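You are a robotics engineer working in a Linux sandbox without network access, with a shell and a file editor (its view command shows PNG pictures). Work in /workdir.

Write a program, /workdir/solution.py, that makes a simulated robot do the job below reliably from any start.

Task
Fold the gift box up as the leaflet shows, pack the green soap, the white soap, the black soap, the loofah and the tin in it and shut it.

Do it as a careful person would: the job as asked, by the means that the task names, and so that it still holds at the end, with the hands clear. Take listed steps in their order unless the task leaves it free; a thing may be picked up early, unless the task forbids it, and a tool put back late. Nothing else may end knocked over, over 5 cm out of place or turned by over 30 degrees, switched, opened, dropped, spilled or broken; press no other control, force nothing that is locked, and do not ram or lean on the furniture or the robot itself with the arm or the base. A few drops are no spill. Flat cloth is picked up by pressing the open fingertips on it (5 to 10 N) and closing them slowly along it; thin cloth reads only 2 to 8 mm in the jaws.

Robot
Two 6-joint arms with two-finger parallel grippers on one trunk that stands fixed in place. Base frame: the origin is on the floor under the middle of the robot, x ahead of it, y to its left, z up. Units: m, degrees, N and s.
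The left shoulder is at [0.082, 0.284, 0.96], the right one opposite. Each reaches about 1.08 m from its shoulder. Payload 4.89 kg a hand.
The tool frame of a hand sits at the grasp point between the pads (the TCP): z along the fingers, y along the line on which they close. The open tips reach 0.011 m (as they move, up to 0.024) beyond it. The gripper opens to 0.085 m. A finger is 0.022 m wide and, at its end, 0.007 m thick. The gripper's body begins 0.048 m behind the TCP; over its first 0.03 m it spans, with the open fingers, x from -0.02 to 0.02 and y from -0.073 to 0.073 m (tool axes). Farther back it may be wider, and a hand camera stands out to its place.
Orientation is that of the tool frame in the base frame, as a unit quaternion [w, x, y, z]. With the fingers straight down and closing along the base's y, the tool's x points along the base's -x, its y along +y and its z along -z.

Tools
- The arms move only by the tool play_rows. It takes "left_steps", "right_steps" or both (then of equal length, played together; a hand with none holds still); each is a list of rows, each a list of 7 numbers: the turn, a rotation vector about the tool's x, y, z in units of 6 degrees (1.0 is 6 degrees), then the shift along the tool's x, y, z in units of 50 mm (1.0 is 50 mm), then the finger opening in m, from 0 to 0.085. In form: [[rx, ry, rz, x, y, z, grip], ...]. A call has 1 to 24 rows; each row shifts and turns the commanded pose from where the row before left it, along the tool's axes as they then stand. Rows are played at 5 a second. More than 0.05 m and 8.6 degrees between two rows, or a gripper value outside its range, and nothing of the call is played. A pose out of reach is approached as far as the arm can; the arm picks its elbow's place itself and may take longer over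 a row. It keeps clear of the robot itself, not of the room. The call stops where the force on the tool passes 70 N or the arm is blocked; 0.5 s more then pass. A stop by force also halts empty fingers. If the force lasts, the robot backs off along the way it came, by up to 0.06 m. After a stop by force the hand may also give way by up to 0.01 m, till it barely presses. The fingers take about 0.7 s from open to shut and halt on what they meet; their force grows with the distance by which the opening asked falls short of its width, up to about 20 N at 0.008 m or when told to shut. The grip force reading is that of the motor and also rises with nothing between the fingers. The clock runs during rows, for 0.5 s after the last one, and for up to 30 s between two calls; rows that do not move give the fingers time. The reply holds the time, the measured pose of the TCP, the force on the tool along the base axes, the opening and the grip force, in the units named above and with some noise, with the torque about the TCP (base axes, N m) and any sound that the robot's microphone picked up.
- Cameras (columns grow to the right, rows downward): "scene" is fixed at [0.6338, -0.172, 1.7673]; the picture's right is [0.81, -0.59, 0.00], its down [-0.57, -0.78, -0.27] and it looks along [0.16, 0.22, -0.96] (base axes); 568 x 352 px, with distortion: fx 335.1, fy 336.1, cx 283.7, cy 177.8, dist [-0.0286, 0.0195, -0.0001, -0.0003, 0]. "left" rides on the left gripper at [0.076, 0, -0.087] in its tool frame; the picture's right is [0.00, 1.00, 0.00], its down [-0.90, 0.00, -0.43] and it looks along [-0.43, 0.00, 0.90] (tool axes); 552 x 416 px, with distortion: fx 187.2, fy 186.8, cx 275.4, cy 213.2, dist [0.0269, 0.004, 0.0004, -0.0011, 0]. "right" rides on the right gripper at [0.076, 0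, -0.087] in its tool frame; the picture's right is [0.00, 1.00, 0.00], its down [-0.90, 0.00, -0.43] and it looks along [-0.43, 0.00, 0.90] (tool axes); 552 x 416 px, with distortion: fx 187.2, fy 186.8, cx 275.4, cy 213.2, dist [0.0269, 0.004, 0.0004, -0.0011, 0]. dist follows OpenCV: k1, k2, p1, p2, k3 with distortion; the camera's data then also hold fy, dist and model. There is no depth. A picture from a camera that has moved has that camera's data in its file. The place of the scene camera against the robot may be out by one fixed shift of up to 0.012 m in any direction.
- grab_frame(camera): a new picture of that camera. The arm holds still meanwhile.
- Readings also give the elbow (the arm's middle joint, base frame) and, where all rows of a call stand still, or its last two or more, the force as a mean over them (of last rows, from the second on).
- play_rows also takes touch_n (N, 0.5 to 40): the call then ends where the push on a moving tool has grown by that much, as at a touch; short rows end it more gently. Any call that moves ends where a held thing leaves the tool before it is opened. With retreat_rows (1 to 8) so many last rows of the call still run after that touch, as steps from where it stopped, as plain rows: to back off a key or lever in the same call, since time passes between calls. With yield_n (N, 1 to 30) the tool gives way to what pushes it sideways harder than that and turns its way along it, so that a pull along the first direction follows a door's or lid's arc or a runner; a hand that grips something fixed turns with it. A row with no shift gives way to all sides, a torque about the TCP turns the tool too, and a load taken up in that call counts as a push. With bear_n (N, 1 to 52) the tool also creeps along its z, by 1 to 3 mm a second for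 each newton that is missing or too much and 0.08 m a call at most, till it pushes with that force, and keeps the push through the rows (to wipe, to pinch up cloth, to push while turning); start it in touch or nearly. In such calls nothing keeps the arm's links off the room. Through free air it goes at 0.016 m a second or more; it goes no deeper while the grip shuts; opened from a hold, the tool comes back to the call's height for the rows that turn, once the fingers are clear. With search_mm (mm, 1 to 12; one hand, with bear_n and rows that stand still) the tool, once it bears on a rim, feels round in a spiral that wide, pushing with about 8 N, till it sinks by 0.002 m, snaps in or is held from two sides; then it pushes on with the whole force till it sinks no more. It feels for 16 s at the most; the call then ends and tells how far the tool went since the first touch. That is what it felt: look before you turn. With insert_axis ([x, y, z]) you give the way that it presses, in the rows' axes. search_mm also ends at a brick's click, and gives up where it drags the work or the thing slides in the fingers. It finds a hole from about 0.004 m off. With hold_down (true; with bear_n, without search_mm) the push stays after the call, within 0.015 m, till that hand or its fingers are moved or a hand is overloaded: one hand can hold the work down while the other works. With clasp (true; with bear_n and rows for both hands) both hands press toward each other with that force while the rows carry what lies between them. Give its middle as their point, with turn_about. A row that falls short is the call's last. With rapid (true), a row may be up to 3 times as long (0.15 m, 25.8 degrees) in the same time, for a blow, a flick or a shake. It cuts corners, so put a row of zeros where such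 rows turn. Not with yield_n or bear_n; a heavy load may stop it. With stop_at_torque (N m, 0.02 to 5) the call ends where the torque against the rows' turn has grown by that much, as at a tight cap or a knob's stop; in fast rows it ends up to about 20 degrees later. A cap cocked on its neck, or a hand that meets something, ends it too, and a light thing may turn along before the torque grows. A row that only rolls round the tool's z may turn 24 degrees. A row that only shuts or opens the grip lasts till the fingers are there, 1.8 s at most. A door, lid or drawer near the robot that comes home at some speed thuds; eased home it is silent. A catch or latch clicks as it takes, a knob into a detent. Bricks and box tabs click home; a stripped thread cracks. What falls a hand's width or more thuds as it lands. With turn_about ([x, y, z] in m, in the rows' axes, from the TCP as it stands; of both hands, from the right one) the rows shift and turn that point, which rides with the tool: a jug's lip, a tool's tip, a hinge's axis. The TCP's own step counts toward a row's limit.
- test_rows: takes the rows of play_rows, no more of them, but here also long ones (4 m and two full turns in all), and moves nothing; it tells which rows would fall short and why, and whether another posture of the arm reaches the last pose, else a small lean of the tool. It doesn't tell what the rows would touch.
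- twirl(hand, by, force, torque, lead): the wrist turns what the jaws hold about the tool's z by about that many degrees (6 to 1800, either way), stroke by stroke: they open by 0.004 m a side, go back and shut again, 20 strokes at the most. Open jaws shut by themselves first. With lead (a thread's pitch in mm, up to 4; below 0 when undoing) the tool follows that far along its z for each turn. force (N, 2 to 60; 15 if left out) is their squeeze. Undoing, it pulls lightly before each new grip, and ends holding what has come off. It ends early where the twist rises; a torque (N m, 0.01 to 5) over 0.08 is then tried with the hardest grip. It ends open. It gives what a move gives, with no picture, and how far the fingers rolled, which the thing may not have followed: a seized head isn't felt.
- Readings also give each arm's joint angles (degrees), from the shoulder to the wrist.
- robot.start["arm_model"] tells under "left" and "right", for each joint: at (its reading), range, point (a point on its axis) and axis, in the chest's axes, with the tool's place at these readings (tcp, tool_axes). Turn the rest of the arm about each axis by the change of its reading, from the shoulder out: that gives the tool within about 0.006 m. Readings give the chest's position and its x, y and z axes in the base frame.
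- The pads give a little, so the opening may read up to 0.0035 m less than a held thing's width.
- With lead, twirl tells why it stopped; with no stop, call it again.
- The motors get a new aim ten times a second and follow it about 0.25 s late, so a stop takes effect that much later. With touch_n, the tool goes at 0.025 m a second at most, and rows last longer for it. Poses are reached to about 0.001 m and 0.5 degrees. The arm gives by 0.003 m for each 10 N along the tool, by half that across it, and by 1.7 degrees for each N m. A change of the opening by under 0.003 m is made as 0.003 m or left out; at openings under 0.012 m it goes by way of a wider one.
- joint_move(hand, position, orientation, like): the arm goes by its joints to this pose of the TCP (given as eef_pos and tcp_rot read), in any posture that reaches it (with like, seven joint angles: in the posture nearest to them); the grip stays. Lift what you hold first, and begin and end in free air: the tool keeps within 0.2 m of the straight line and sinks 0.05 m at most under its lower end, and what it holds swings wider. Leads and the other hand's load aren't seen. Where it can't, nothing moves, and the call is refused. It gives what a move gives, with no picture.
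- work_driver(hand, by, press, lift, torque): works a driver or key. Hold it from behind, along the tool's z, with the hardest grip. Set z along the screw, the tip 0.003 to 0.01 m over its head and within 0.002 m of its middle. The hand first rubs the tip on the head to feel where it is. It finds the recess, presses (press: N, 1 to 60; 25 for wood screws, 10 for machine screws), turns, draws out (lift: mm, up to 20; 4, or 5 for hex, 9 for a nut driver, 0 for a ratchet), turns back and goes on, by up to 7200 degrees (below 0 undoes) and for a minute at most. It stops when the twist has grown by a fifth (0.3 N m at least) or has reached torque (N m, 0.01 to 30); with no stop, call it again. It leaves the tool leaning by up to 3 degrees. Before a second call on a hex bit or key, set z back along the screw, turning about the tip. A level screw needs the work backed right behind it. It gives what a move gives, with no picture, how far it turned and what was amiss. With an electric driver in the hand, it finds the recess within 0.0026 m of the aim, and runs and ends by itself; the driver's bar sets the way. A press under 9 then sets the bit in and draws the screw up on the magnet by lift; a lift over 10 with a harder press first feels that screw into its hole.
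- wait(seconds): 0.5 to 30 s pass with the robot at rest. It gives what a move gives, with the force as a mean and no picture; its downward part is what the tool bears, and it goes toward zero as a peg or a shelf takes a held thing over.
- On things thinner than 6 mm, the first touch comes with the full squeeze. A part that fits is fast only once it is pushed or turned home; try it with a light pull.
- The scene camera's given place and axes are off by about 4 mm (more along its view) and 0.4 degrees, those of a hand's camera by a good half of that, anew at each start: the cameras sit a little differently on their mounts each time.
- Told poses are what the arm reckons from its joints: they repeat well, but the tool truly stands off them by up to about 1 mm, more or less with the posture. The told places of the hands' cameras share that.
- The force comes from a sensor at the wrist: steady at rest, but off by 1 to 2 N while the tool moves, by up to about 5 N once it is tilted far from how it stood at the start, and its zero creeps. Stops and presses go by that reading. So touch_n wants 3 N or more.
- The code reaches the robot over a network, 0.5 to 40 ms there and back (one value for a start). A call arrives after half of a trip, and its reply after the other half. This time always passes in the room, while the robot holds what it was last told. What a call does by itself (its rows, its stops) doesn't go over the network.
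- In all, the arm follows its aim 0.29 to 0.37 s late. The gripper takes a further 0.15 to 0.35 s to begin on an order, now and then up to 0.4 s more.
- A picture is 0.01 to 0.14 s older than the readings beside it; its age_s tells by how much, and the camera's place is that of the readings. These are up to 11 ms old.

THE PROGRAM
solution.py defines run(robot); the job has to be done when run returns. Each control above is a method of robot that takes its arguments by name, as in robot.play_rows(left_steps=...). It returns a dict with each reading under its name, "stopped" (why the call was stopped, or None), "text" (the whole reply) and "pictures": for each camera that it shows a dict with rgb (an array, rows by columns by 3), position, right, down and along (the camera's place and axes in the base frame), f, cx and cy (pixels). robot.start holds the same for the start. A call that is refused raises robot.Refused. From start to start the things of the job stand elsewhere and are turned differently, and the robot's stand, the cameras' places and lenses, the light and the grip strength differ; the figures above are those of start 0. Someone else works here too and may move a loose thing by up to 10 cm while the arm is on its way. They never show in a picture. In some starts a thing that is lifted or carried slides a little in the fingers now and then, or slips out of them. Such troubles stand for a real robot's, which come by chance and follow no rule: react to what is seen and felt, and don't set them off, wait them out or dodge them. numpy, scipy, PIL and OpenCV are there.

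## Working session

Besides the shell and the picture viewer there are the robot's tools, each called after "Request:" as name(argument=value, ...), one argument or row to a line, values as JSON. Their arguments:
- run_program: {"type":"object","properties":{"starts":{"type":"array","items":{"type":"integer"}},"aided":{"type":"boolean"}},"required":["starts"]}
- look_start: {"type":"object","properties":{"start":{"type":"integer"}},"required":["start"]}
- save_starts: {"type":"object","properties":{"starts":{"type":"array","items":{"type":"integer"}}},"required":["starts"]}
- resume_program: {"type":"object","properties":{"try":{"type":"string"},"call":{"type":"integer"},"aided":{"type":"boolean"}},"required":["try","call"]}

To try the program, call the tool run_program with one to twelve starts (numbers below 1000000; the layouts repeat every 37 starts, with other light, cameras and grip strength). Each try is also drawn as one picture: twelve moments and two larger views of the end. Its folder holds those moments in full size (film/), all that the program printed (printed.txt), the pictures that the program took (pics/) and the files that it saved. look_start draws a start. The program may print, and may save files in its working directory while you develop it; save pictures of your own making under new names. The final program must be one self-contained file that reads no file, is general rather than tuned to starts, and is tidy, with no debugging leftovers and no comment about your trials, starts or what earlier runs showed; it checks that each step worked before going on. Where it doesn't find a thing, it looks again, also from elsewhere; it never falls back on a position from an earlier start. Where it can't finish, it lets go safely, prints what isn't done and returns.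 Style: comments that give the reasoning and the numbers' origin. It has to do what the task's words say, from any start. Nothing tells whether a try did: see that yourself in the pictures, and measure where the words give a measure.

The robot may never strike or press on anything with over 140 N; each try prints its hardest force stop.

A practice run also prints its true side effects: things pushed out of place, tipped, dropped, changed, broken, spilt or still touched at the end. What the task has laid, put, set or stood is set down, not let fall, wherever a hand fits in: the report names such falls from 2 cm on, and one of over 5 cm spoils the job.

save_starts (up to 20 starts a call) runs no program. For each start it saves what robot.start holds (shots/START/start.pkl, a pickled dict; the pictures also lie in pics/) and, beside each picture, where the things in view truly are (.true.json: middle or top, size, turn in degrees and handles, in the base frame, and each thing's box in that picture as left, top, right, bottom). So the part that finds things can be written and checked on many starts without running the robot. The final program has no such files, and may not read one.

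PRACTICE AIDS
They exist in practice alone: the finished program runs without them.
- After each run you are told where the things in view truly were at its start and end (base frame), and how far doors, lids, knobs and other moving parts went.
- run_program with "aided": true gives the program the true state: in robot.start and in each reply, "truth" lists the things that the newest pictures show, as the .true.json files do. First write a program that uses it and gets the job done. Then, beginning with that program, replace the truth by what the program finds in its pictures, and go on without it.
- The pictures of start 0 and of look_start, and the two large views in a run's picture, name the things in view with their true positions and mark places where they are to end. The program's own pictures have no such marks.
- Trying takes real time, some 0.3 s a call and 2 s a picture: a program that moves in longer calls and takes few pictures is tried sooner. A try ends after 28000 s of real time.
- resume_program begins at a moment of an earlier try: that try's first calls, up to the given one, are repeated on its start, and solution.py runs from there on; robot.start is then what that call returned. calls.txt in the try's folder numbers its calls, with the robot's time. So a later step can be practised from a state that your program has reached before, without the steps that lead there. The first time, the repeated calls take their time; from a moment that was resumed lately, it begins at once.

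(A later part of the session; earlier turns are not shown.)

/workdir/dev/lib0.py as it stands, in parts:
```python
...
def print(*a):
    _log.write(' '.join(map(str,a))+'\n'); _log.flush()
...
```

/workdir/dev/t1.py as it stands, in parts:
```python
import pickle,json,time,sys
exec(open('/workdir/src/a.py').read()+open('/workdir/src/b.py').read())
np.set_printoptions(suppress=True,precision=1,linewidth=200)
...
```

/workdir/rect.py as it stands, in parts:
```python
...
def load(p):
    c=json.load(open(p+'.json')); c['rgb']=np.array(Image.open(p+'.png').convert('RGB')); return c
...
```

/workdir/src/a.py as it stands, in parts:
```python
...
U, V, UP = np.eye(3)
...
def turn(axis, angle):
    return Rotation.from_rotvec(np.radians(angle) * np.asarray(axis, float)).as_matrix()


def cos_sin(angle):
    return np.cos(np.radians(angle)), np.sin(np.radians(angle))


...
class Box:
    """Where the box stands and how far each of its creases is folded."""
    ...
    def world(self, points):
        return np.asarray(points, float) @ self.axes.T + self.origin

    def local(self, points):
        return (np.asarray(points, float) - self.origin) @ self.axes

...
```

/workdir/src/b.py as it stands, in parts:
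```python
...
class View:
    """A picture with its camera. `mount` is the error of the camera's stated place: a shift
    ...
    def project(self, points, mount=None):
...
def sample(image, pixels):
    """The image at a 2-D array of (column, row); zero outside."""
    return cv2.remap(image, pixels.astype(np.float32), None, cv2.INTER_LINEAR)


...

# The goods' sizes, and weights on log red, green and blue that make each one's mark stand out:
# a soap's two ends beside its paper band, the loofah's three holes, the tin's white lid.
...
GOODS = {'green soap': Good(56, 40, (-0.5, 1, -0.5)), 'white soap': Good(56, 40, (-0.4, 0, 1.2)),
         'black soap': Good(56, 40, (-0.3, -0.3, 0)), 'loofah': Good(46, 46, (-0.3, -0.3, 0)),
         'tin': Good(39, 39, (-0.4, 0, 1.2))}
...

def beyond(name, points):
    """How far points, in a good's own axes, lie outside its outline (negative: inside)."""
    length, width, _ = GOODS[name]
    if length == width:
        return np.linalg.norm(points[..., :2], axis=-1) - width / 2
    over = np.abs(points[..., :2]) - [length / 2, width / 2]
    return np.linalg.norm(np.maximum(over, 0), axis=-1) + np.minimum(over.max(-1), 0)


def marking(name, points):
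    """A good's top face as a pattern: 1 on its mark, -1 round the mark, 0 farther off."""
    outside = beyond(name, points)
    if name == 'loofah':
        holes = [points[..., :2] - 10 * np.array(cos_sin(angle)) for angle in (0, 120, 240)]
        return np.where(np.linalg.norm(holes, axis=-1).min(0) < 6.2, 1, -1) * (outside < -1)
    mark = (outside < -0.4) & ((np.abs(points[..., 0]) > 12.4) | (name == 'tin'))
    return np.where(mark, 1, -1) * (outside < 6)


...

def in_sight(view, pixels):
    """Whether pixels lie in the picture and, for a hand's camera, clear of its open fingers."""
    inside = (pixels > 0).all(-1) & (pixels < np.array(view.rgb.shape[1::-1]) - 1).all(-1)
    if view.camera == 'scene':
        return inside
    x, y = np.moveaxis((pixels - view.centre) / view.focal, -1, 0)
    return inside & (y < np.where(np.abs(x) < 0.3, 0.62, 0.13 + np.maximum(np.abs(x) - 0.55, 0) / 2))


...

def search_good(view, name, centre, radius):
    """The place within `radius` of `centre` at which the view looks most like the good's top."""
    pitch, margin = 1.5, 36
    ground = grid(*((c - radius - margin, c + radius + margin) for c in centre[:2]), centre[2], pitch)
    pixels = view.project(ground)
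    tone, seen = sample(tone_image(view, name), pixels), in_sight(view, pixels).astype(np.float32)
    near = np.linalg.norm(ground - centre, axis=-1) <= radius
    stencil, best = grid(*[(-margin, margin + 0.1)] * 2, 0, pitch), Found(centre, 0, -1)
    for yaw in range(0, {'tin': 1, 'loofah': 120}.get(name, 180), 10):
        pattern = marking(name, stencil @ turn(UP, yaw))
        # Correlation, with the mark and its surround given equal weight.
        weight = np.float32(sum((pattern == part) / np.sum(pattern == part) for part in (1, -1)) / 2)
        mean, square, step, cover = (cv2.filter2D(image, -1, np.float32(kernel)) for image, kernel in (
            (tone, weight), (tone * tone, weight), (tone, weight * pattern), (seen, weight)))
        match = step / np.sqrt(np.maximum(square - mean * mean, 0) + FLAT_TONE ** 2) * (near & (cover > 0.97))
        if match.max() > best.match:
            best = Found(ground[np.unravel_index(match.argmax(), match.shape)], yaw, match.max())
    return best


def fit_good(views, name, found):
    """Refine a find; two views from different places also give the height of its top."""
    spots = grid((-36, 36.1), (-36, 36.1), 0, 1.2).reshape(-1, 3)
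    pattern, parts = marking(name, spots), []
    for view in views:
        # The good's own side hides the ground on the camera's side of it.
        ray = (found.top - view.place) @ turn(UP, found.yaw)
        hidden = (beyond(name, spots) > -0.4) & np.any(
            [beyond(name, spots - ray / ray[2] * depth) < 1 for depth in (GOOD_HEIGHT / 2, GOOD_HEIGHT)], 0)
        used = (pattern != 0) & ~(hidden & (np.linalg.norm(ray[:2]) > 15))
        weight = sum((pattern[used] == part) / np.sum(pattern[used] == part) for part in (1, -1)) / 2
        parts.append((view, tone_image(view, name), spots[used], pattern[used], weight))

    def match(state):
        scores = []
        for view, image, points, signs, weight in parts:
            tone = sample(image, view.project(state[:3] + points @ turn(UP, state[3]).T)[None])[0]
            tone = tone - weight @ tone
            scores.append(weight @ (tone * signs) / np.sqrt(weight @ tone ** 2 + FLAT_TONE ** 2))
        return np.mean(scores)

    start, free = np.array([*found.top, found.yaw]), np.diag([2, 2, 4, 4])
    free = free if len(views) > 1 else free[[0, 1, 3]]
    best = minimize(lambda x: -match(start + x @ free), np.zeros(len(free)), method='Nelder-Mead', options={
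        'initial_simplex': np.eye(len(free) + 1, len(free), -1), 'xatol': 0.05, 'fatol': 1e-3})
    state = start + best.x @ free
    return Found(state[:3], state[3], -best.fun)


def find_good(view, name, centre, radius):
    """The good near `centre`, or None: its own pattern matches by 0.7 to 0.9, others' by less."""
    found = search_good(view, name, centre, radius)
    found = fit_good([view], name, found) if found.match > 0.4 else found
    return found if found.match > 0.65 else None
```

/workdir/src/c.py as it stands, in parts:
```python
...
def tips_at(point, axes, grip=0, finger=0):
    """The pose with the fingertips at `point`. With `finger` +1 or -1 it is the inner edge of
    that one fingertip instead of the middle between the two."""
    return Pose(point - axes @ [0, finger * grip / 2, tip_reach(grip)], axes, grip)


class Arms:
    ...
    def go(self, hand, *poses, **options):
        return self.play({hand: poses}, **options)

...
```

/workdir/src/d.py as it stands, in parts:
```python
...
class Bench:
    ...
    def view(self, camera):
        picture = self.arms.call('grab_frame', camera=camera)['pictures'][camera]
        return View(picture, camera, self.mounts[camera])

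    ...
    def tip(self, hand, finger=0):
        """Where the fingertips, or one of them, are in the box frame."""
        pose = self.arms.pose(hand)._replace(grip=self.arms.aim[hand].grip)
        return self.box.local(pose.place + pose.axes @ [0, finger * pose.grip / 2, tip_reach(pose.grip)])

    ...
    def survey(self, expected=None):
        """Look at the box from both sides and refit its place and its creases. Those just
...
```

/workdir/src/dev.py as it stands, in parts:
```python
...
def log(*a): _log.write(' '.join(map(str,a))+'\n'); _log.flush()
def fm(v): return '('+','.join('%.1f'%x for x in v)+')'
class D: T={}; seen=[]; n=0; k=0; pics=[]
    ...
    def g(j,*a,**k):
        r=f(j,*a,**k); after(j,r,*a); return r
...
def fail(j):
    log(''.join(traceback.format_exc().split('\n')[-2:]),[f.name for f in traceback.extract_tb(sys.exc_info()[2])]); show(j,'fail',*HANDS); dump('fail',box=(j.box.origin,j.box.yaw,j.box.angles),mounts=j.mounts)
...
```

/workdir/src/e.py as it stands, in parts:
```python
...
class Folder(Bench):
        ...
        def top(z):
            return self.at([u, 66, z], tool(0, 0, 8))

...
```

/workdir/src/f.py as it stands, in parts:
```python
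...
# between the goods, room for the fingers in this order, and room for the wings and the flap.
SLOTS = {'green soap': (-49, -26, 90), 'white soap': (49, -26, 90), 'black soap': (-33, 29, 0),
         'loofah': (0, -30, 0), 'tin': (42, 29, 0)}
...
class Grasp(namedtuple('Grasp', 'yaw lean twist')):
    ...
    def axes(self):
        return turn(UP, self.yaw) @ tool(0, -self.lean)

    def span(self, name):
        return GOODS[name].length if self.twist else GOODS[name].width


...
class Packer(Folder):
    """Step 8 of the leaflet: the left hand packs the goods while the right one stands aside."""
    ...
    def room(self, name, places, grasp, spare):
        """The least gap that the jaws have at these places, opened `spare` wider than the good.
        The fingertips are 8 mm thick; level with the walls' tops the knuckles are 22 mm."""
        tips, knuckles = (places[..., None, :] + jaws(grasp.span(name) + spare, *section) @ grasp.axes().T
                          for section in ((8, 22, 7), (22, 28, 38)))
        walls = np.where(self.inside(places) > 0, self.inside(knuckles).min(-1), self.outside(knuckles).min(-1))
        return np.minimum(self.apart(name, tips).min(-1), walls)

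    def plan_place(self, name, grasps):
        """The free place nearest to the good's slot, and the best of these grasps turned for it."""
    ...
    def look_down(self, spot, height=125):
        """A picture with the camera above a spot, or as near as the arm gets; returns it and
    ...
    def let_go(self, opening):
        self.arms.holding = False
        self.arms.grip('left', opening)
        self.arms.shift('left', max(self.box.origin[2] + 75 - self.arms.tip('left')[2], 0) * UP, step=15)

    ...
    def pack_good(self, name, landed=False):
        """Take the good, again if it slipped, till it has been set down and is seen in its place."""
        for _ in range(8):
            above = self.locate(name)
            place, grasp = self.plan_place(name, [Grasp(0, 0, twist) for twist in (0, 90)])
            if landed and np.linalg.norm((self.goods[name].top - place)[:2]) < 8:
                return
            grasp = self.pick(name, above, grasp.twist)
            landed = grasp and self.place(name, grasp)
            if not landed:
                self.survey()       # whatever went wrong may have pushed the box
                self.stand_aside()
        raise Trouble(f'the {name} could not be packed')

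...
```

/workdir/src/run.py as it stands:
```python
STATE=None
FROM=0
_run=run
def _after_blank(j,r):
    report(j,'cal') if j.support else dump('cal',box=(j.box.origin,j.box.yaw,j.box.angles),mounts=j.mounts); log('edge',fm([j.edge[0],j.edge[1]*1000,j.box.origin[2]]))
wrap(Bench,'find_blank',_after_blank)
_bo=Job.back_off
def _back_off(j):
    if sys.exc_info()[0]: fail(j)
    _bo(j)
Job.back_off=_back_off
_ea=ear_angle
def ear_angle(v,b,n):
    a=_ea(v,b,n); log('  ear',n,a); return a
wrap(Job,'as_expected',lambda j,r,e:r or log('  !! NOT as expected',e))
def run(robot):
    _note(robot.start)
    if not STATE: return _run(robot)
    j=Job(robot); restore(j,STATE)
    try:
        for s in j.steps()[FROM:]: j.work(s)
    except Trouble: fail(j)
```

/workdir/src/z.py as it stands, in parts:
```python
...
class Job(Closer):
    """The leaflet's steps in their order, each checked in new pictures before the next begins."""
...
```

View /workdir/pics/a.png

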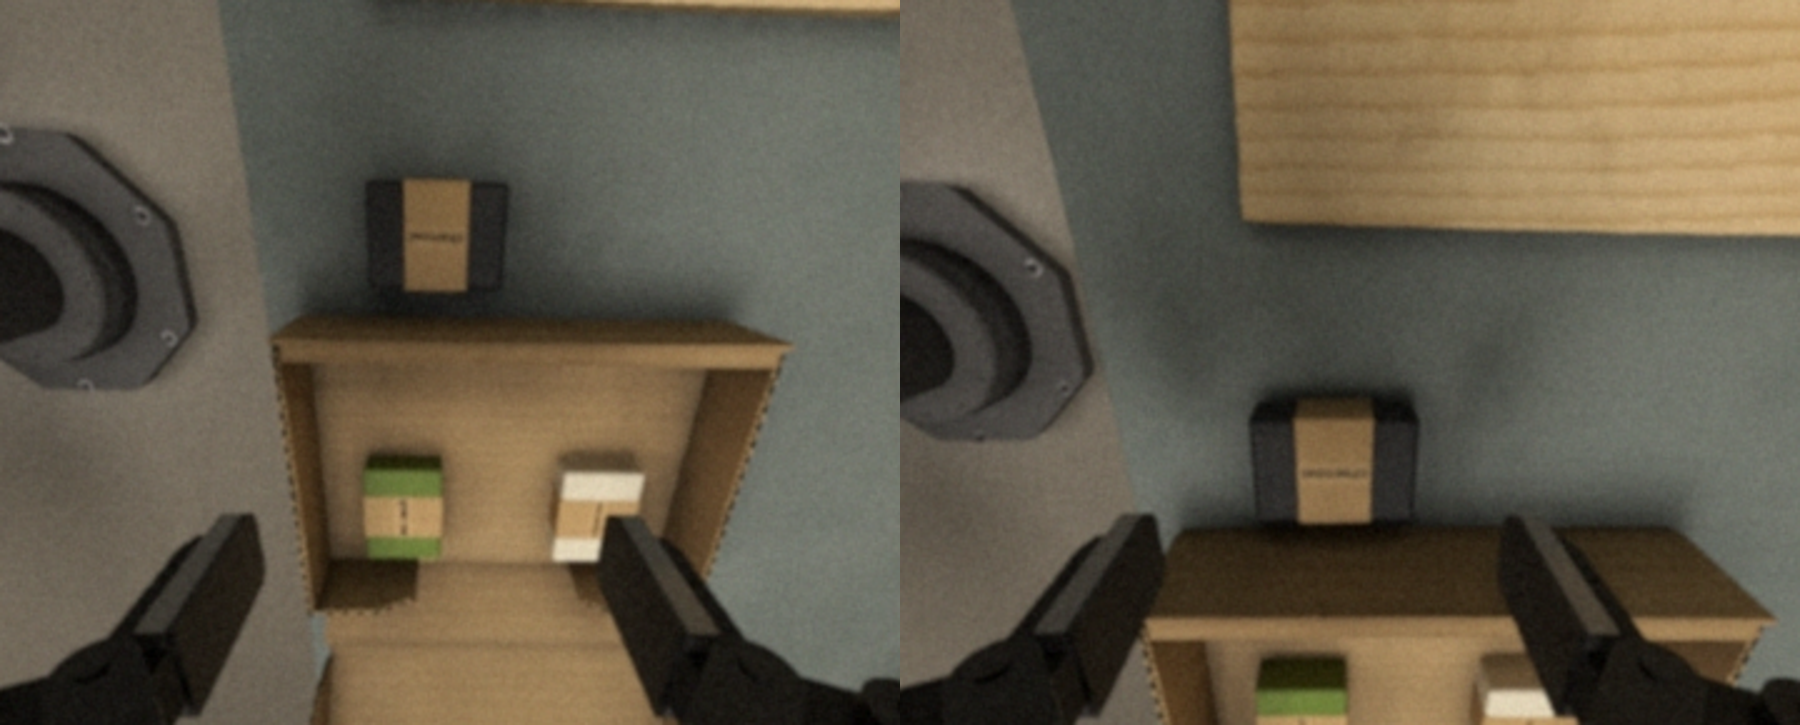

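```bash
cd /workdir && cp src/run.py dev/run_all.py; for s in 11 13 15 16; do cut -c1-14 runs/055_start$s/state.txt | tail -3 | tr '\n' ' '; echo; done; grep -c . runs/055_start13/log.txt
cat > dev/drops.py <<'E'
# deliberate drops: name -> (v of the drop, height of underside)
DROPS={'green soap':(112,59),'white soap':(72,59),'black soap':(58,59),'loofah':(22,59),'tin':(74,59)}
_place=Packer.place
def place(j,name,grasp):
    if name not in DROPS: return _place(j,name,grasp)
    v,h=DROPS.pop(name)
    pl,turned=j.plan_place(name,[grasp]); start=j.arms.tip('left'); span=grasp.span(name); table=j.box.origin[2]
    u=j.box.local(pl)[0]
    j.go('left',*(tips_at([*p[:2],table+hh+14],g.axes(),span)._replace(grip=span-10) for p,hh,g in ((start,59,grasp),(j.box.world([u,112,0]),59,turned),(j.box.world([u,v,0]),h,turned))),rest=1)
    j.goods[name]=j.goods[name]._replace(top=j.arms.tip('left'))
    j.let_go(span+6); j.look_down(j.arms.tip('left')); t=D.T[name]
    log('DROPPED',name,fm(j.box.local(1000*np.array(t['centre']))),'yaw',t['yaw'],'tilt',t['tilt'])
    return False
Packer.place=place
_pg=Packer.pack_good
def pack_good(j,name,**k):
    try: _pg(j,name,**k)
    except Trouble: fail(j)
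Packer.pack_good=pack_good
Job.shut=lambda j:0
Job.as_expected=lambda j,e:j.survey() or True
E
cat dev/run_all.py dev/drops.py > src/run.py; sed -i 's/for _ in range(8):/for _ in range(5):/' src/f.py
```

```text
(183, 'look',  (289, 'look',  (318, 'BW', [7 
(174, 'look',  (279, 'look',  (309, 'BW', [7 
(204, 'look',  (290, 'look',  (319, 'BW', [7 
(173, 'look',  (278, 'look',  (307, 'BW', [7 
56
```

```bash
cd /workdir && sed -i "s#glob.glob('/workdir/runs/%s\*'%a\[0\])\[0\]#sorted(glob.glob('/workdir/runs/%s*'%a[0]))[0]#" B && ./B 055_start13 174 10
```

```text
(no output)
```

Request:
resume_program(
  try="055_start13",
  call=174,
  aided=true,
)

```text
start 13: the program ran to its end; ended at 928 s after 422 calls; force stops 0; side effects: guest soap black was dropped, not set down; balm tin was dropped, not set down; black soap was let fall 5 cm into its place; loofah was let fall 4 cm into its place; tin was let fall 6 cm into its place; picture: runs/056_start13/film.png
truly, at the start (base frame, m): gift box middle [0.814, -0.025, 0.741], turned -178.0 degrees; green soap middle [0.738, 0.286, 0.758], turned -99.0 degrees; gift box inside top [0.814, -0.027, 0.743], turned -178.0 degrees; white soap middle [0.824, 0.266, 0.758], turned -110.0 degrees; black soap middle [0.909, 0.246, 0.758], turned -98.0 degrees; loofah middle [0.891, 0.335, 0.758], turned -103.0 degrees; tin middle [0.794, 0.358, 0.758], turned -103.0 degrees; gift box right back ear middle [0.698, -0.122, 0.741], turned to 0.0 degrees (shut 90.0, open 0.0); gift box right side middle [0.694, -0.029, 0.741], turned to 0.0 degrees (shut 90.0, open 0.0); gift box right lid wing middle [0.71, -0.214, 0.741], turned to 0.0 degrees (shut 90.0, open 0.0); goods board middle [0.832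, 0.303, 0.744], turned -103.0 degrees; gift box right front ear middle [0.692, 0.068, 0.741], turned to -0.0 degrees (shut 90.0, open 0.0); gift box back wall middle [0.816, -0.119, 0.741], turned to -0.0 degrees (shut 90.0, open 0.0); gift box lid middle [0.819, -0.208, 0.741], turned to 0.0 degrees (shut 90.0, open 0.0); gift box inner wall middle [0.809, 0.121, 0.741], turned to 0.0 degrees (shut 90.0, open 0.0)
truly, at the end (base frame, m): gift box middle [0.741, 0.008, 0.741], turned 180.0 degrees; green soap middle [0.691, -0.018, 0.752], turned -90.0 degrees; gift box inside top [0.741, 0.006, 0.743], turned 180.0 degrees; white soap middle [0.787, -0.019, 0.752], turned 90.0 degrees; black soap middle [0.705, 0.053, 0.763], turned 173.0 degrees; loofah middle [0.738, -0.004, 0.765], turned 93.0 degrees; tin middle [0.792, 0.193, 0.749], turned -170.0 degrees; gift box lid flap middle [0.741, -0.194, 0.874], turned to 65.8 degrees (shut 90.0, open 0.0); gift box wall top middle [0.741, 0.076, 0.787], turned to 89.0 degrees (shut 90.0, open 0.0); gift box front wall middle [0.741, 0.08, 0.764], turned to 89.4 degrees (shut 90.0, open 0.0); gift box inner wall middle [0.741, 0.073, 0.765], turned to 90.1 degrees (shut 90.0, open 0.0); gift box lid middle [0.741, -0.149, 0.814], turned to -0.1 degrees (shut 90.0, open 0.0); gift box right front ear middle [0.673, 0.076, 0.764], turned to 89.6 degrees (shut 90.0, open 0.0); gift box left lid wing middle [0.834, -0.14, 0.829], turned to 87.4 degrees (shut 90.0, open 0.0); gift box right lid wing middle [0.648, -0.14, 0.829], turned to 87.3 degrees (shut 90.0, open 0.0); gift box left side middle [0.837, 0.008, 0.764], turned to 89.7 degrees (shut 90.0, open 0.0)
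truly, parts that move: gift box right back ear turns from 90 (shut) to 0 (open) degrees: 0 at the start, -57.9 to 153 on the way, 89.5 at the end; gift box right side turns from 90 (shut) to 0 (open) degrees: 0 at the start, 0 to 154.3 on the way, 90.2 at the end; gift box right lid wing turns from 90 (shut) to 0 (open) degrees: 0 at the start, 0 to 148.6 on the way, 87.3 at the end; gift box right front ear turns from 90 (shut) to 0 (open) degrees: -0 at the start, -57.9 to 153.4 on the way, 89.6 at the end; gift box back wall turns from 90 (shut) to 0 (open) degrees: -0 at the start, -0 to 91 on the way, 40.5 at the end; gift box lid turns from 90 (shut) to 0 (open) degrees: 0 at the start, -0.2 to 5.4 on the way, -0.1 at the end; gift box inner wall turns from 90 (shut) to 0 (open) degrees: 0 at the start, 0 to 109.8 on the way, 90.1 at the end; gift box front wall turns from 90 (shut) to 0 (open) degrees: -0 at the start, -0 to 90.6 on the way, 89.4 at the end
```

```bash
cd /workdir; ./L 1 'DROP|locate|pick|Trouble|!!' | cut -c1-140
```

```text
== 056_start13
locate #181 t=401 green true=(-3.4,278.1,27.0) y-99 tilt0 err=(0.4,1.0,-4.0) m=0.80
  pick (-99.6,0.0,0.0) green true=(-3.4,278.1,27.0) y-100 tilt0 err=(-0.0,0.9,-1.9) m=0.78 w=40.2 (-3.3,278.8,11.6)
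DROPPED green soap (-49.9,110.9,9.0) yaw -90.0 tilt 0
locate #202 t=430 green true=(-49.7,111.1,18.0) y-90 tilt0 err=(0.1,0.9,5.0) m=0.77
  pick (-90.9,0.0,0.0) green true=(-50.7,111.1,18.0) y-91 tilt0 err=(0.6,0.8,-0.2) m=0.78 w=40.2 (-50.6,112.1,2.4)
locate #218 t=456 green true=(-49.4,-25.9,21.0) y-90 tilt0 err=(0.8,0.5,2.0) m=0.76
locate #221 t=460 white true=(82.9,258.4,27.0) y-110 tilt0 err=(-0.0,0.8,-4.0) m=0.88
  pick (-110.6,0.0,0.0) white true=(83.9,257.4,27.0) y-111 tilt0 err=(-1.3,1.7,-2.3) m=0.80 w=40.2 (83.4,259.4,11.3)
DROPPED white soap (49.2,142.3,9.0) yaw 92.0 tilt 180
locate #248 t=495 white true=(49.2,142.3,18.0) y92 tilt180 err=(0.1,1.3,5.0) m=0.83
  pick (-88.2,0.0,0.0) white true=(49.2,142.3,18.0) y92 tilt180 err=(-0.2,1.1,-2.2) m=0.82 w=40.2 (49.3,142.9,2.0)
locate #264 t=521 white true=(46.6,-26.7,21.0) y90 tilt180 err=(0.6,1.2,2.0) m=0.88
locate #267 t=525 black true=(167.9,238.6,27.0) y-98 tilt0 err=(1.3,1.5,-4.0) m=0.87
  pick (-8.7,0.0,90.0) black true=(167.9,238.6,27.0) y-98 tilt0 err=(1.2,1.3,-3.1) m=0.88 w=56.2 (169.2,240.8,10.4)
DROPPED black soap (-35.6,45.1,23.0) yaw 173.0 tilt 90
<run_path>.Trouble: the black soap was not found ['pack_good', 'pack_good', 'g', 'locate']
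locate #329 t=602 loofa true=(149.8,327.5,27.0) y-103 tilt0 err=(0.8,1.6,-4.0) m=0.90
  pick (0.0,0.0,0.0) loofa true=(149.8,325.5,27.0) y-102 tilt0 err=(1.0,3.5,0.3) m=0.86 w=37.1 (151.8,327.5,11.2)
DROPPED loofah (-2.4,-11.9,25.0) yaw 93.0 tilt 97
<run_path>.Trouble: the loofah was not found ['pack_good', 'pack_good', 'g', 'locate']
locate #391 t=682 tin true=(52.4,350.2,27.0) y-103 tilt0 err=(0.2,0.4,-4.0) m=0.86
  pick (0.0,0.0,0.0) tin true=(52.4,347.2,27.0) y-103 tilt0 err=(0.0,3.6,-4.6) m=0.80 w=38.6 (52.6,349.2,11.4)
DROPPED tin (50.9,185.2,9.0) yaw -170.0 tilt 180
locate #418 t=720 tin true=(50.9,185.3,18.0) y-170 tilt180 err=(1.1,0.7,5.0) m=0.89
  pick None tin true=(50.9,185.3,18.0) y-170 tilt180 err=(1.1,0.7,5.0) m=0.89 w=85.0 (52.5,186.1,58.8)
locate #428 t=732 tin true=(51.2,185.2,18.0) y-170 tilt180 err=(0.9,0.5,5.0) m=0.89
  pick None tin true=(51.2,185.2,18.0) y-170 tilt180 err=(0.9,0.5,5.0) m=0.89 w=85.0 (52.8,185.8,58.6)
locate #438 t=744 tin true=(50.9,185.6,18.0) y-170 tilt180 err=(1.0,0.7,5.0) m=0.90
  pick None tin true=(50.9,185.6,18.0) y-170 tilt180 err=(1.0,0.7,5.0) m=0.90 w=85.0 (52.2,186.5,58.9)
locate #448 t=756 tin true=(51.2,185.3,18.0) y-170 tilt180 err=(1.0,0.6,5.0) m=0.89
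  pick None tin true=(51.2,185.3,18.0) y-170 tilt180 err=(1.0,0.6,5.0) m=0.89 w=85.0 (52.2,185.4,58.8)
<run_path>.Trouble: the tin could not be packed ['pack_good', 'pack_good']
<run_path>.Trouble: the black soap was not found ['pack_good', 'pack_good', 'g', 'locate']
<run_path>.Trouble: the loofah was not found ['pack_good', 'pack_good', 'g', 'locate']
locate #543 t=865 tin true=(51.5,185.4,18.0) y-170 tilt180 err=(1.2,0.6,5.0) m=0.90
  pick None tin true=(51.5,185.4,18.0) y-170 tilt180 err=(1.2,0.6,5.0) m=0.90 w=85.0 (50.9,186.2,58.1)
locate #553 t=878 tin true=(50.8,185.7,18.0) y-170 tilt180 err=(1.2,0.4,5.0) m=0.89
  pick None tin true=(50.8,185.7,18.0) y-170 tilt180 err=(1.2,0.4,5.0) m=0.89 w=85.0 (50.0,186.3,58.0)
locate #563 t=890 tin true=(50.8,185.8,18.0) y-170 tilt180 err=(0.9,0.5,5.0) m=0.89
  pick None tin true=(50.8,185.8,18.0) y-170 tilt180 err=(0.9,0.5,5.0) m=0.89 w=85.0 (49.9,185.5,57.7)
locate #573 t=903 tin true=(51.0,185.5,18.0) y-170 tilt180 err=(1.1,0.6,5.0) m=0.89
  pick None tin true=(51.0,185.5,18.0) y-170 tilt180 err=(1.1,0.6,5.0) m=0.89 w=85.0 (50.2,185.9,57.4)
locate #583 t=915 tin true=(51.1,185.6,18.0) y-170 tilt180 err=(0.9,0.5,5.0) m=0.89
  pick None tin true=(51.1,185.6,18.0) y-170 tilt180 err=(0.9,0.5,5.0) m=0.89 w=85.0 (50.3,186.0,57.5)
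<run_path>.Trouble: the tin could not be packed ['pack_good', 'pack_good']
```

```bash
cd /workdir && cat > dev/crop.py <<'E'
import sys,glob
from PIL import Image
d=sorted(glob.glob('/workdir/runs/%s*'%sys.argv[1]))[0]
ns=sys.argv[2:]; fs=[sorted(glob.glob(d+'/pics/%s_*.png'%n))[0] for n in ns]
ims=[Image.open(f).convert('RGB').crop((110,50,440,340)).resize((577,507),Image.BICUBIC) for f in fs]
W=min(3,len(ims)); m=Image.new('RGB',(577*W,507*((len(ims)+W-1)//W)))
for i,im in enumerate(ims): m.paste(im,(577*(i%W),507*(i//W)))
m.save('/workdir/pics/a.png')
E
ls runs/056_start13/pics/*left.png | xargs -n1 basename | cut -c1-3 | tr '\n' ' '
```

```text
217 220 223 235 237 242 245 259 262 265 277 279 284 288 291 294 308 311 314 326 328 333 336 339 342 345 349 353 356 359 362 365 368 372 375 379 390 392 397 400 404 407 410 413 417 420 423 426 429 433 437 440 443 454 456 462 465 468 471 473 478 481 483 488 491 494 499 502 504 509 512 515 518 521 524 527 532 535 538 541 544 547 551 554 557 560 563 567 570 574 577 580 583 586 589 593 596 599 601 607 610 612 617 620 622 627 630 632 637 640 642 647 650 
```

```bash
cd /workdir && python3 dev/crop.py 056 328 400 404 462 465 471
```

```text
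(no output)
```

View /workdir/pics/a.png

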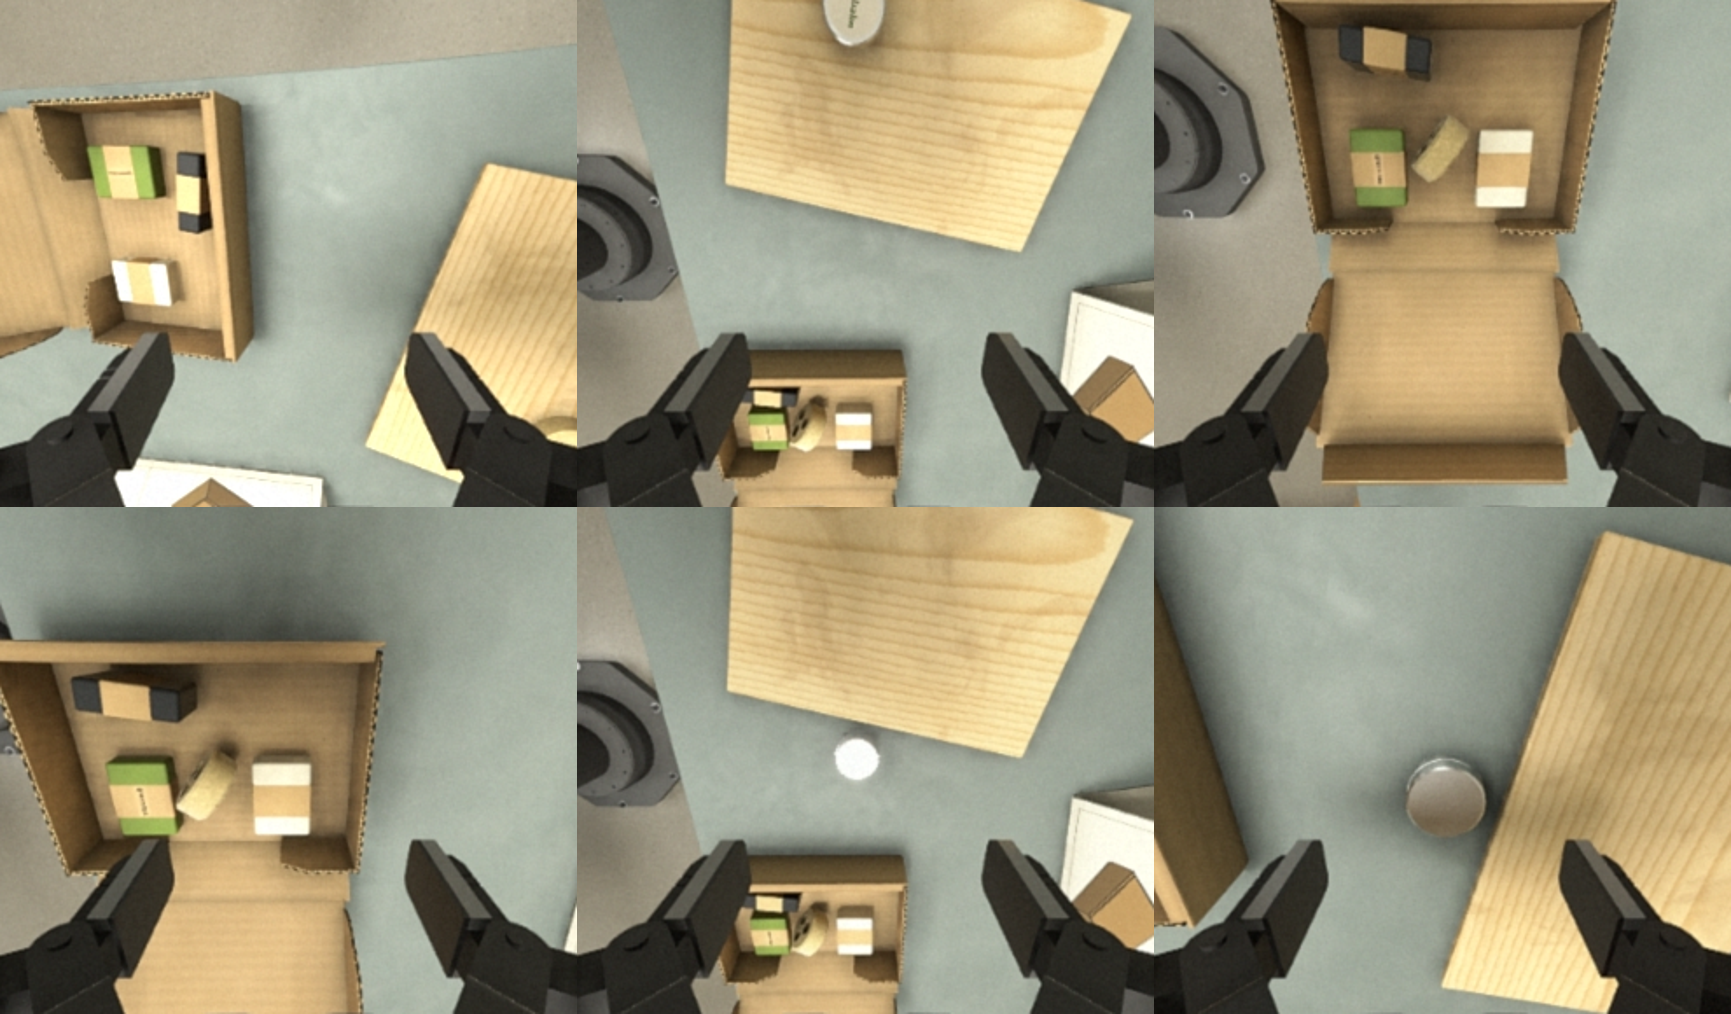

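```bash
cd /workdir && cat > dev/t8.py <<'E'
import sys,glob,pickle,numpy as np
src=''.join(open('/workdir/src/%s.py'%c).read() for c in 'ab'); exec(src)
def dataset():
    out=[]
    for f in sorted(glob.glob('/workdir/runs/05[05678]*/d*.pkl')+glob.glob('/workdir/runs/06*/d*.pkl')):
        d=pickle.load(open(f,'rb'))
        if 'flap' not in d['box'][2] or d['box'][2]['flap']<40: continue
        for c,p,t in d['pics']:
            if c!='left' or not t: continue
            T={x['name']:x for x in t if x['name'] in GOODS}
            out.append((f.split('/')[-2],View(p,c,np.array(d['mounts'][c])),T,Box(*d['box'])))
    return out
if __name__=='__main__':
    ds=dataset(); print(len(ds)); seen=set(); rows=[]
    for run,v,T,box in ds:
        for n,t in T.items():
            c=1000*np.array(t['centre'])+[0,0,9]
            if t['tilt']%180>5 or np.linalg.norm((c-v.place)[:2])>95 or not in_sight(v,v.project(c)): continue
            key=(run,n,tuple(np.round(c/10)),tuple(np.round(v.place/15)))
            if key in seen: continue
            seen.add(key)
            where='table' if c[2]<759.5 else 'box' if c[2]<763 else 'board'
            f=fit_good([v],n,search_good(v,n,np.array([*c[:2],763.]),12))
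            rows.append((n,where,f.match,np.linalg.norm((f.top-c)[:2]),run))
    for n in GOODS:
        for w in('board','box','table'):
            r=np.array([x[2:4] for x in rows if x[:2]==(n,w)])
            if len(r): print(n,w,len(r),'match',np.percentile(r[:,0],[0,10,50]).round(2),'err',np.percentile(r[:,1],[50,90,100]).round(1))
E
time python3 dev/t8.py; python3 - <<'E'
import sys; sys.path.insert(0,'/workdir/dev')
from t8 import *
ds=dataset(); import collections; A=collections.defaultdict(list)
for run,v,T,box in ds:
    for n,t in T.items():
        c=1000*np.array(t['centre'])+[0,0,9]
        if t['tilt']%180>5 or np.linalg.norm((c-v.place)[:2])>60 or 'soap' not in n: continue
        R=turn(UP,t['yaw']); L=np.log(v.rgb+12)
        g=lambda pts:sample(L,v.project(c+np.array(pts,float)@R.T)[None])[0].mean(0)
        B=g([[7,12,0],[-7,-12,0],[7,-12,0],[-7,12,0]]); E=g([[20,0,0],[-20,0,0],[20,10,0],[-20,-10,0]]); Rg=g([[33,0,0],[-33,0,0],[0,25,0],[0,-25,0]])
        where='table' if c[2]<759.5 else 'box' if c[2]<763 else 'board'
        A[n,where].append(np.r_[E-B,Rg-B])
for k,a in sorted(A.items()): print(k,len(a),np.mean(a,0).round(2),np.std(a,0).round(2))
E
```

```text
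453
green soap board 45 match [0.52 0.77 0.79] err [1.1 2.3 3.1]
green soap box 42 match [0.74 0.76 0.77] err [1.2 2.3 2.7]
green soap table 3 match [0.74 0.75 0.76] err [2.3 3.8 4.1]
white soap board 53 match [0.24 0.76 0.88] err [ 1.3  2.8 23.2]
white soap box 37 match [0.8  0.82 0.86] err [1.4 1.9 2.3]
white soap table 3 match [0.13 0.24 0.7 ] err [ 4.6 56.9 70. ]
black soap board 38 match [0.85 0.87 0.89] err [1.1 2.  2.4]
black soap box 31 match [0.7  0.7  0.74] err [1.7 3.8 4.6]
black soap table 8 match [0.63 0.63 0.67] err [ 4.7  8.1 10.2]
loofah board 67 match [0.   0.38 0.88] err [ 1.9 11.9 73.4]
loofah box 21 match [0.85 0.86 0.88] err [0.8 1.3 2.5]
tin board 94 match [0.04 0.52 0.86] err [ 1.3  4.1 65.5]
tin box 14 match [0.9  0.91 0.92] err [1.  1.9 2.1]
tin table 6 match [0.51 0.56 0.82] err [ 2.8  9.8 14.3]
('black soap', 'board') 12 [-1.09 -0.9  -0.56 -0.08 -0.04  0.04] [0.03 0.03 0.04 0.03 0.03 0.04]
('black soap', 'box') 17 [-1.05 -0.86 -0.53 -0.66 -0.6  -0.57] [0.02 0.03 0.02 0.06 0.07 0.07]
('black soap', 'table') 25 [-1.04 -0.85 -0.52 -0.74 -0.51 -0.2 ] [0.03 0.03 0.03 0.03 0.02 0.03]
('green soap', 'board') 16 [-0.49 -0.17 -0.42 -0.16 -0.11 -0.03] [0.02 0.02 0.03 0.09 0.07 0.05]
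('green soap', 'box') 35 [-0.43 -0.11 -0.32 -0.68 -0.66 -0.59] [0.02 0.02 0.03 0.17 0.16 0.15]
('green soap', 'table') 2 [-0.46 -0.15 -0.37 -0.74 -0.52 -0.23] [0.01 0.   0.01 0.01 0.01 0.  ]
('white soap', 'board') 21 [ 0.17  0.32  0.55 -0.12 -0.08 -0.01] [0.01 0.02 0.01 0.05 0.06 0.06]
('white soap', 'box') 38 [ 0.17  0.31  0.55 -0.52 -0.5  -0.44] [0.04 0.04 0.03 0.12 0.12 0.12]
('white soap', 'table') 1 [ 0.2   0.33  0.57 -0.56 -0.36 -0.04] [0. 0. 0. 0. 0. 0.]
real	0m27.122s
user	0m22.322s
sys	0m3.962s
```

```bash
cd /workdir && python3 - <<'E'
s=open('src/b.py').read()
a=s.index("# The goods' sizes"); b=s.index("def beyond")
s=s[:a]+'''# A good is known by a mark on its top face and by weights on log red, green and blue that make
# the mark stand out: a soap's two ends beside its paper band, the loofah's holes, the tin's lid.
# On the dark table only the black soap's band shows, and the tin's bare base mirrors the room.
Look = namedtuple('Look', 'mark tone')
Good = namedtuple('Good', 'length width looks')
WHITE = (-0.4, 0, 1.2)
GOODS = {'green soap': Good(56, 40, [Look('ends', (-0.5, 1, -0.5))]),
         'white soap': Good(56, 40, [Look('ends', WHITE)]),
         'black soap': Good(56, 40, [Look('ends', (-0.55, 0, 0.3)), Look('band', (0.55, 0, -0.3))]),
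         'loofah': Good(46, 46, [Look('holes', (-0.3, -0.3, 0))]),
         'tin': Good(39, 39, [Look('face', WHITE), Look('face', (1.2, -0.6, -0.6))])}
GOOD_HEIGHT, HALF_BAND = 18, 12.4
Found = namedtuple('Found', 'top yaw match look')


'''+s[b:]
a=s.index("def marking"); b=s.index("def in_sight")
s=s[:a]+'''def marking(name, mark, points):
    """A good's top face as a pattern: 1 on its mark, -1 round the mark, 0 farther off."""
    outside, past_band = beyond(name, points), np.abs(points[..., 0]) - HALF_BAND
    if mark == 'holes':
        holes = [points[..., :2] - 10 * np.array(cos_sin(angle)) for angle in (0, 120, 240)]
        return np.where(np.linalg.norm(holes, axis=-1).min(0) < 6.2, 1, -1) * (outside < -1)
    if mark == 'band':
        outside = np.maximum(outside, past_band)
    return np.where((outside < -0.4) & ((past_band > 0) | (mark != 'ends')), 1, -1) * (outside < 6)


def tone_image(view, look):
    return np.log(cv2.GaussianBlur(view.rgb, (0, 0), 0.6) + 12) @ np.float32(look.tone)


'''+s[b:]
s=s.replace("def search_good(view, name, centre, radius):","def search_good(view, name, look, centre, radius):")
s=s.replace("sample(tone_image(view, name), pixels)","sample(tone_image(view, look), pixels)")
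s=s.replace("Found(centre, 0, -1)","Found(centre, 0, -1, look)")
s=s.replace("marking(name, stencil @","marking(name, look.mark, stencil @")
s=s.replace("yaw, match.max())","yaw, match.max(), look)")
s=s.replace("marking(name, spots), []","marking(name, found.look.mark, spots), []")
s=s.replace("tone_image(view, name), spots[used]","tone_image(view, found.look), spots[used]")
s=s.replace("return Found(state[:3], state[3], -best.fun)","return Found(state[:3], state[3], -best.fun, found.look)")
a=s.index("def find_good")
s=s[:a]+'''def find_good(view, name, centre, radius):
    """The good near `centre`, or None: its own pattern matches by 0.7 to 0.9, others' by less."""
    finds = [search_good(view, name, look, centre, radius) for look in GOODS[name].looks]
    finds = [fit_good([view], name, found) for found in finds if found.match > 0.4]
    return max((found for found in finds if found.match > 0.65), key=lambda found: found.match, default=None)
'''
open('src/b.py','w').write(s)
s=open('dev/t8.py').read()
a=s.index("if __name__")
s=s[:a]+'''if __name__=='__main__':
    ds=dataset(); seen=set(); rows=[]; names=sys.argv[2:] or GOODS
    for run,v,T,box in ds:
        if abs(v.axes[0][0])<0.7 and v.place[2]>740+230: continue   # surveys
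        key=(run,tuple(np.round(v.place/15)),tuple(sorted((n,tuple(np.round(np.array(t['centre'])*100))) for n,t in T.items())))
        if key in seen: continue
        seen.add(key)
        for n in names:
            t=T.get(n); c=1000*np.array(t['centre'])+[0,0,9] if t else np.zeros(3)
            if sys.argv[1]=='true':
                if not t or t['tilt']%180>5 or np.linalg.norm((c-v.place)[:2])>95 or not in_sight(v,v.project(c+np.array([[30,30,0],[-30,30,0],[30,-30,0],[-30,-30,0]]))).all(): continue
                where='table' if c[2]<759.5 else 'box' if c[2]<763 else 'board'
                for i,look in enumerate(GOODS[n].looks):
                    f=fit_good([v],n,search_good(v,n,look,np.array([*c[:2],763.]),12))
                    rows.append((n,where,i,f.match,np.linalg.norm((f.top-c)[:2]),run,v.place.round()))
            elif v.place[2]>740+200:
                for i,look in enumerate(GOODS[n].looks):
                    f=search_good(v,n,look,np.array([*v.place[:2],763.]),150 if v.place[2]<1010 else 215)
                    if f.match>.4: f=fit_good([v],n,f)
                    if np.linalg.norm((f.top-c)[:2])>25:
                        near=[m for m,x in T.items() if np.linalg.norm(1000*np.array(x['centre'][:2])-f.top[:2])<30]
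                        rows.append((n,near[0] if near else 'other',i,f.match,0,run,box.local(f.top).round()))
    for k in sorted({r[:3] for r in rows}):
        R=[x for x in rows if x[:3]==k]; r=np.array([x[3:5] for x in R])
        if sys.argv[1]=='true': print(*k,len(r),'match',np.percentile(r[:,0],[0,10,50]).round(2),'err',np.percentile(r[:,1],[50,90,100]).round(1),*R[r[:,0].argmin()][5:])
        elif r[:,0].max()>.5: print(*k,len(r),'match',np.percentile(r[:,0],[50,90,100]).round(2),*R[r[:,0].argmax()][5:])
'''
open('dev/t8.py','w').write(s)
E
(python3 dev/t8.py true > /tmp/a.txt &  python3 dev/t8.py false > /tmp/b.txt; wait); cat /tmp/a.txt; echo; cat /tmp/b.txt
```

```text
black soap black soap 0 3 match [0.57 0.57 0.57] 056_start13 [-18.  67.  23.]
black soap green soap 1 27 match [0.52 0.56 0.66] 056_start13 [-49. 113.  23.]
black soap other 0 53 match [0.31 0.42 0.68] 050_start9 [163. 208.  23.]
black soap other 1 71 match [0.55 0.59 0.68] 050_start9 [169. 210.  23.]
black soap white soap 1 2 match [0.52 0.55 0.56] 056_start13 [ 48. 147.  23.]
loofah black soap 0 20 match [0.58 0.62 0.62] 056_start13 [-17.  45.  23.]
loofah other 0 78 match [0.5  0.54 0.58] 056_start13 [-88. -58.  23.]
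loofah tin 0 4 match [0.39 0.48 0.52] 056_start13 [ 35. 209.  23.]
tin black soap 0 19 match [0.35 0.69 0.7 ] 055_start14 [-36.  30.  24.]
tin black soap 1 46 match [0.56 0.6  0.74] 055_start12 [-36. 108.  23.]
tin green soap 0 53 match [0.63 0.69 0.71] 056_start13 [-47. -32.  23.]
tin green soap 1 14 match [0.45 0.58 0.62] 055_start14 [-23. 189.  24.]
tin other 0 15 match [0.35 0.39 0.63] 056_start13 [77. 31. 23.]
tin other 1 131 match [0.63 0.69 0.78] 056_start13 [305.  69.  23.]
tin white soap 0 26 match [0.53 0.6  0.61] 055_start12 [ 67. 207.  23.]
tin white soap 1 3 match [0.62 0.62 0.62] 056_start13 [ 53. 147.  23.]
white soap black soap 0 6 match [0.35 0.44 0.52] 055_start12 [-35.  79.  23.]
white soap green soap 0 1 match [0.52 0.52 0.52] 056_start13 [-47.   1.  23.]
white soap other 0 51 match [0.58 0.66 0.67] 056_start13 [-130.  319.   23.]
```

```bash
cd /workdir; python3 dev/t8.py true 2>&1 | tail -30; ls runs | tail -3
```

```text
black soap board 0 38 match [0.81 0.83 0.85] err [0.9 1.9 2.1] 055_start12 [896. 238. 962.]
black soap board 1 38 match [0.57 0.58 0.63] err [ 3.2  4.7 12.1] 055_start13 [909. 251. 964.]
black soap box 0 26 match [0.74 0.75 0.77] err [1.3 2.2 3.5] 055_start13 [706.  43. 962.]
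black soap box 1 26 match [0.72 0.73 0.78] err [1.1 2.4 3.3] 055_start13 [706.  43. 962.]
black soap table 0 5 match [0.55 0.56 0.6 ] err [ 4.1  9.5 11.4] 055_start12 [703. 121. 962.]
black soap table 1 5 match [0.83 0.83 0.84] err [2.2 2.3 2.3] 055_start12 [703. 128. 962.]
green soap board 0 37 match [0.75 0.77 0.79] err [1.2 2.5 3.1] 055_start12 [ 798.  294. 1028.]
green soap box 0 48 match [0.74 0.76 0.77] err [1.2 2.4 2.9] 055_start12 [705.  64. 962.]
green soap table 0 2 match [0.76 0.77 0.77] err [2.6 3.8 4.1] 056_start13 [691. 125. 963.]
loofah board 0 48 match [0.83 0.85 0.88] err [1.5 3.4 5.1] 050_start6 [815. 329. 896.]
loofah box 0 21 match [0.85 0.86 0.88] err [0.8 1.3 2.5] 055_start14 [780.  47. 962.]
tin board 0 70 match [0.69 0.8  0.86] err [1.2 2.5 3.2] 055_start14 [680. 314. 896.]
tin board 1 70 match [0.04 0.13 0.3 ] err [ 60.   75.8 101.3] 056_start13 [ 800.  292. 1027.]
tin box 0 14 match [0.9  0.91 0.92] err [1.  1.9 2.1] 055_start14 [780.  47. 962.]
tin box 1 14 match [0.08 0.12 0.22] err [60.5 70.9 84.6] 055_start17 [740.  14. 987.]
tin table 0 6 match [0.51 0.56 0.82] err [ 2.8  9.8 14.3] 056_start13 [718. 193. 896.]
tin table 1 6 match [0.01 0.02 0.19] err [ 4.9 22.1 29.6] 056_start13 [792. 201. 962.]
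white soap board 0 52 match [0.74 0.76 0.88] err [1.3 2.8 3.2] 056_start13 [852. 338. 895.]
white soap box 0 42 match [0.8  0.82 0.86] err [1.4 1.9 2.5] 055_start11 [782.  45. 961.]
white soap table 0 2 match [0.7  0.71 0.76] err [3.  4.3 4.6] 056_start13 [788. 226. 896.]
055_start16
055_start17
056_start13
```

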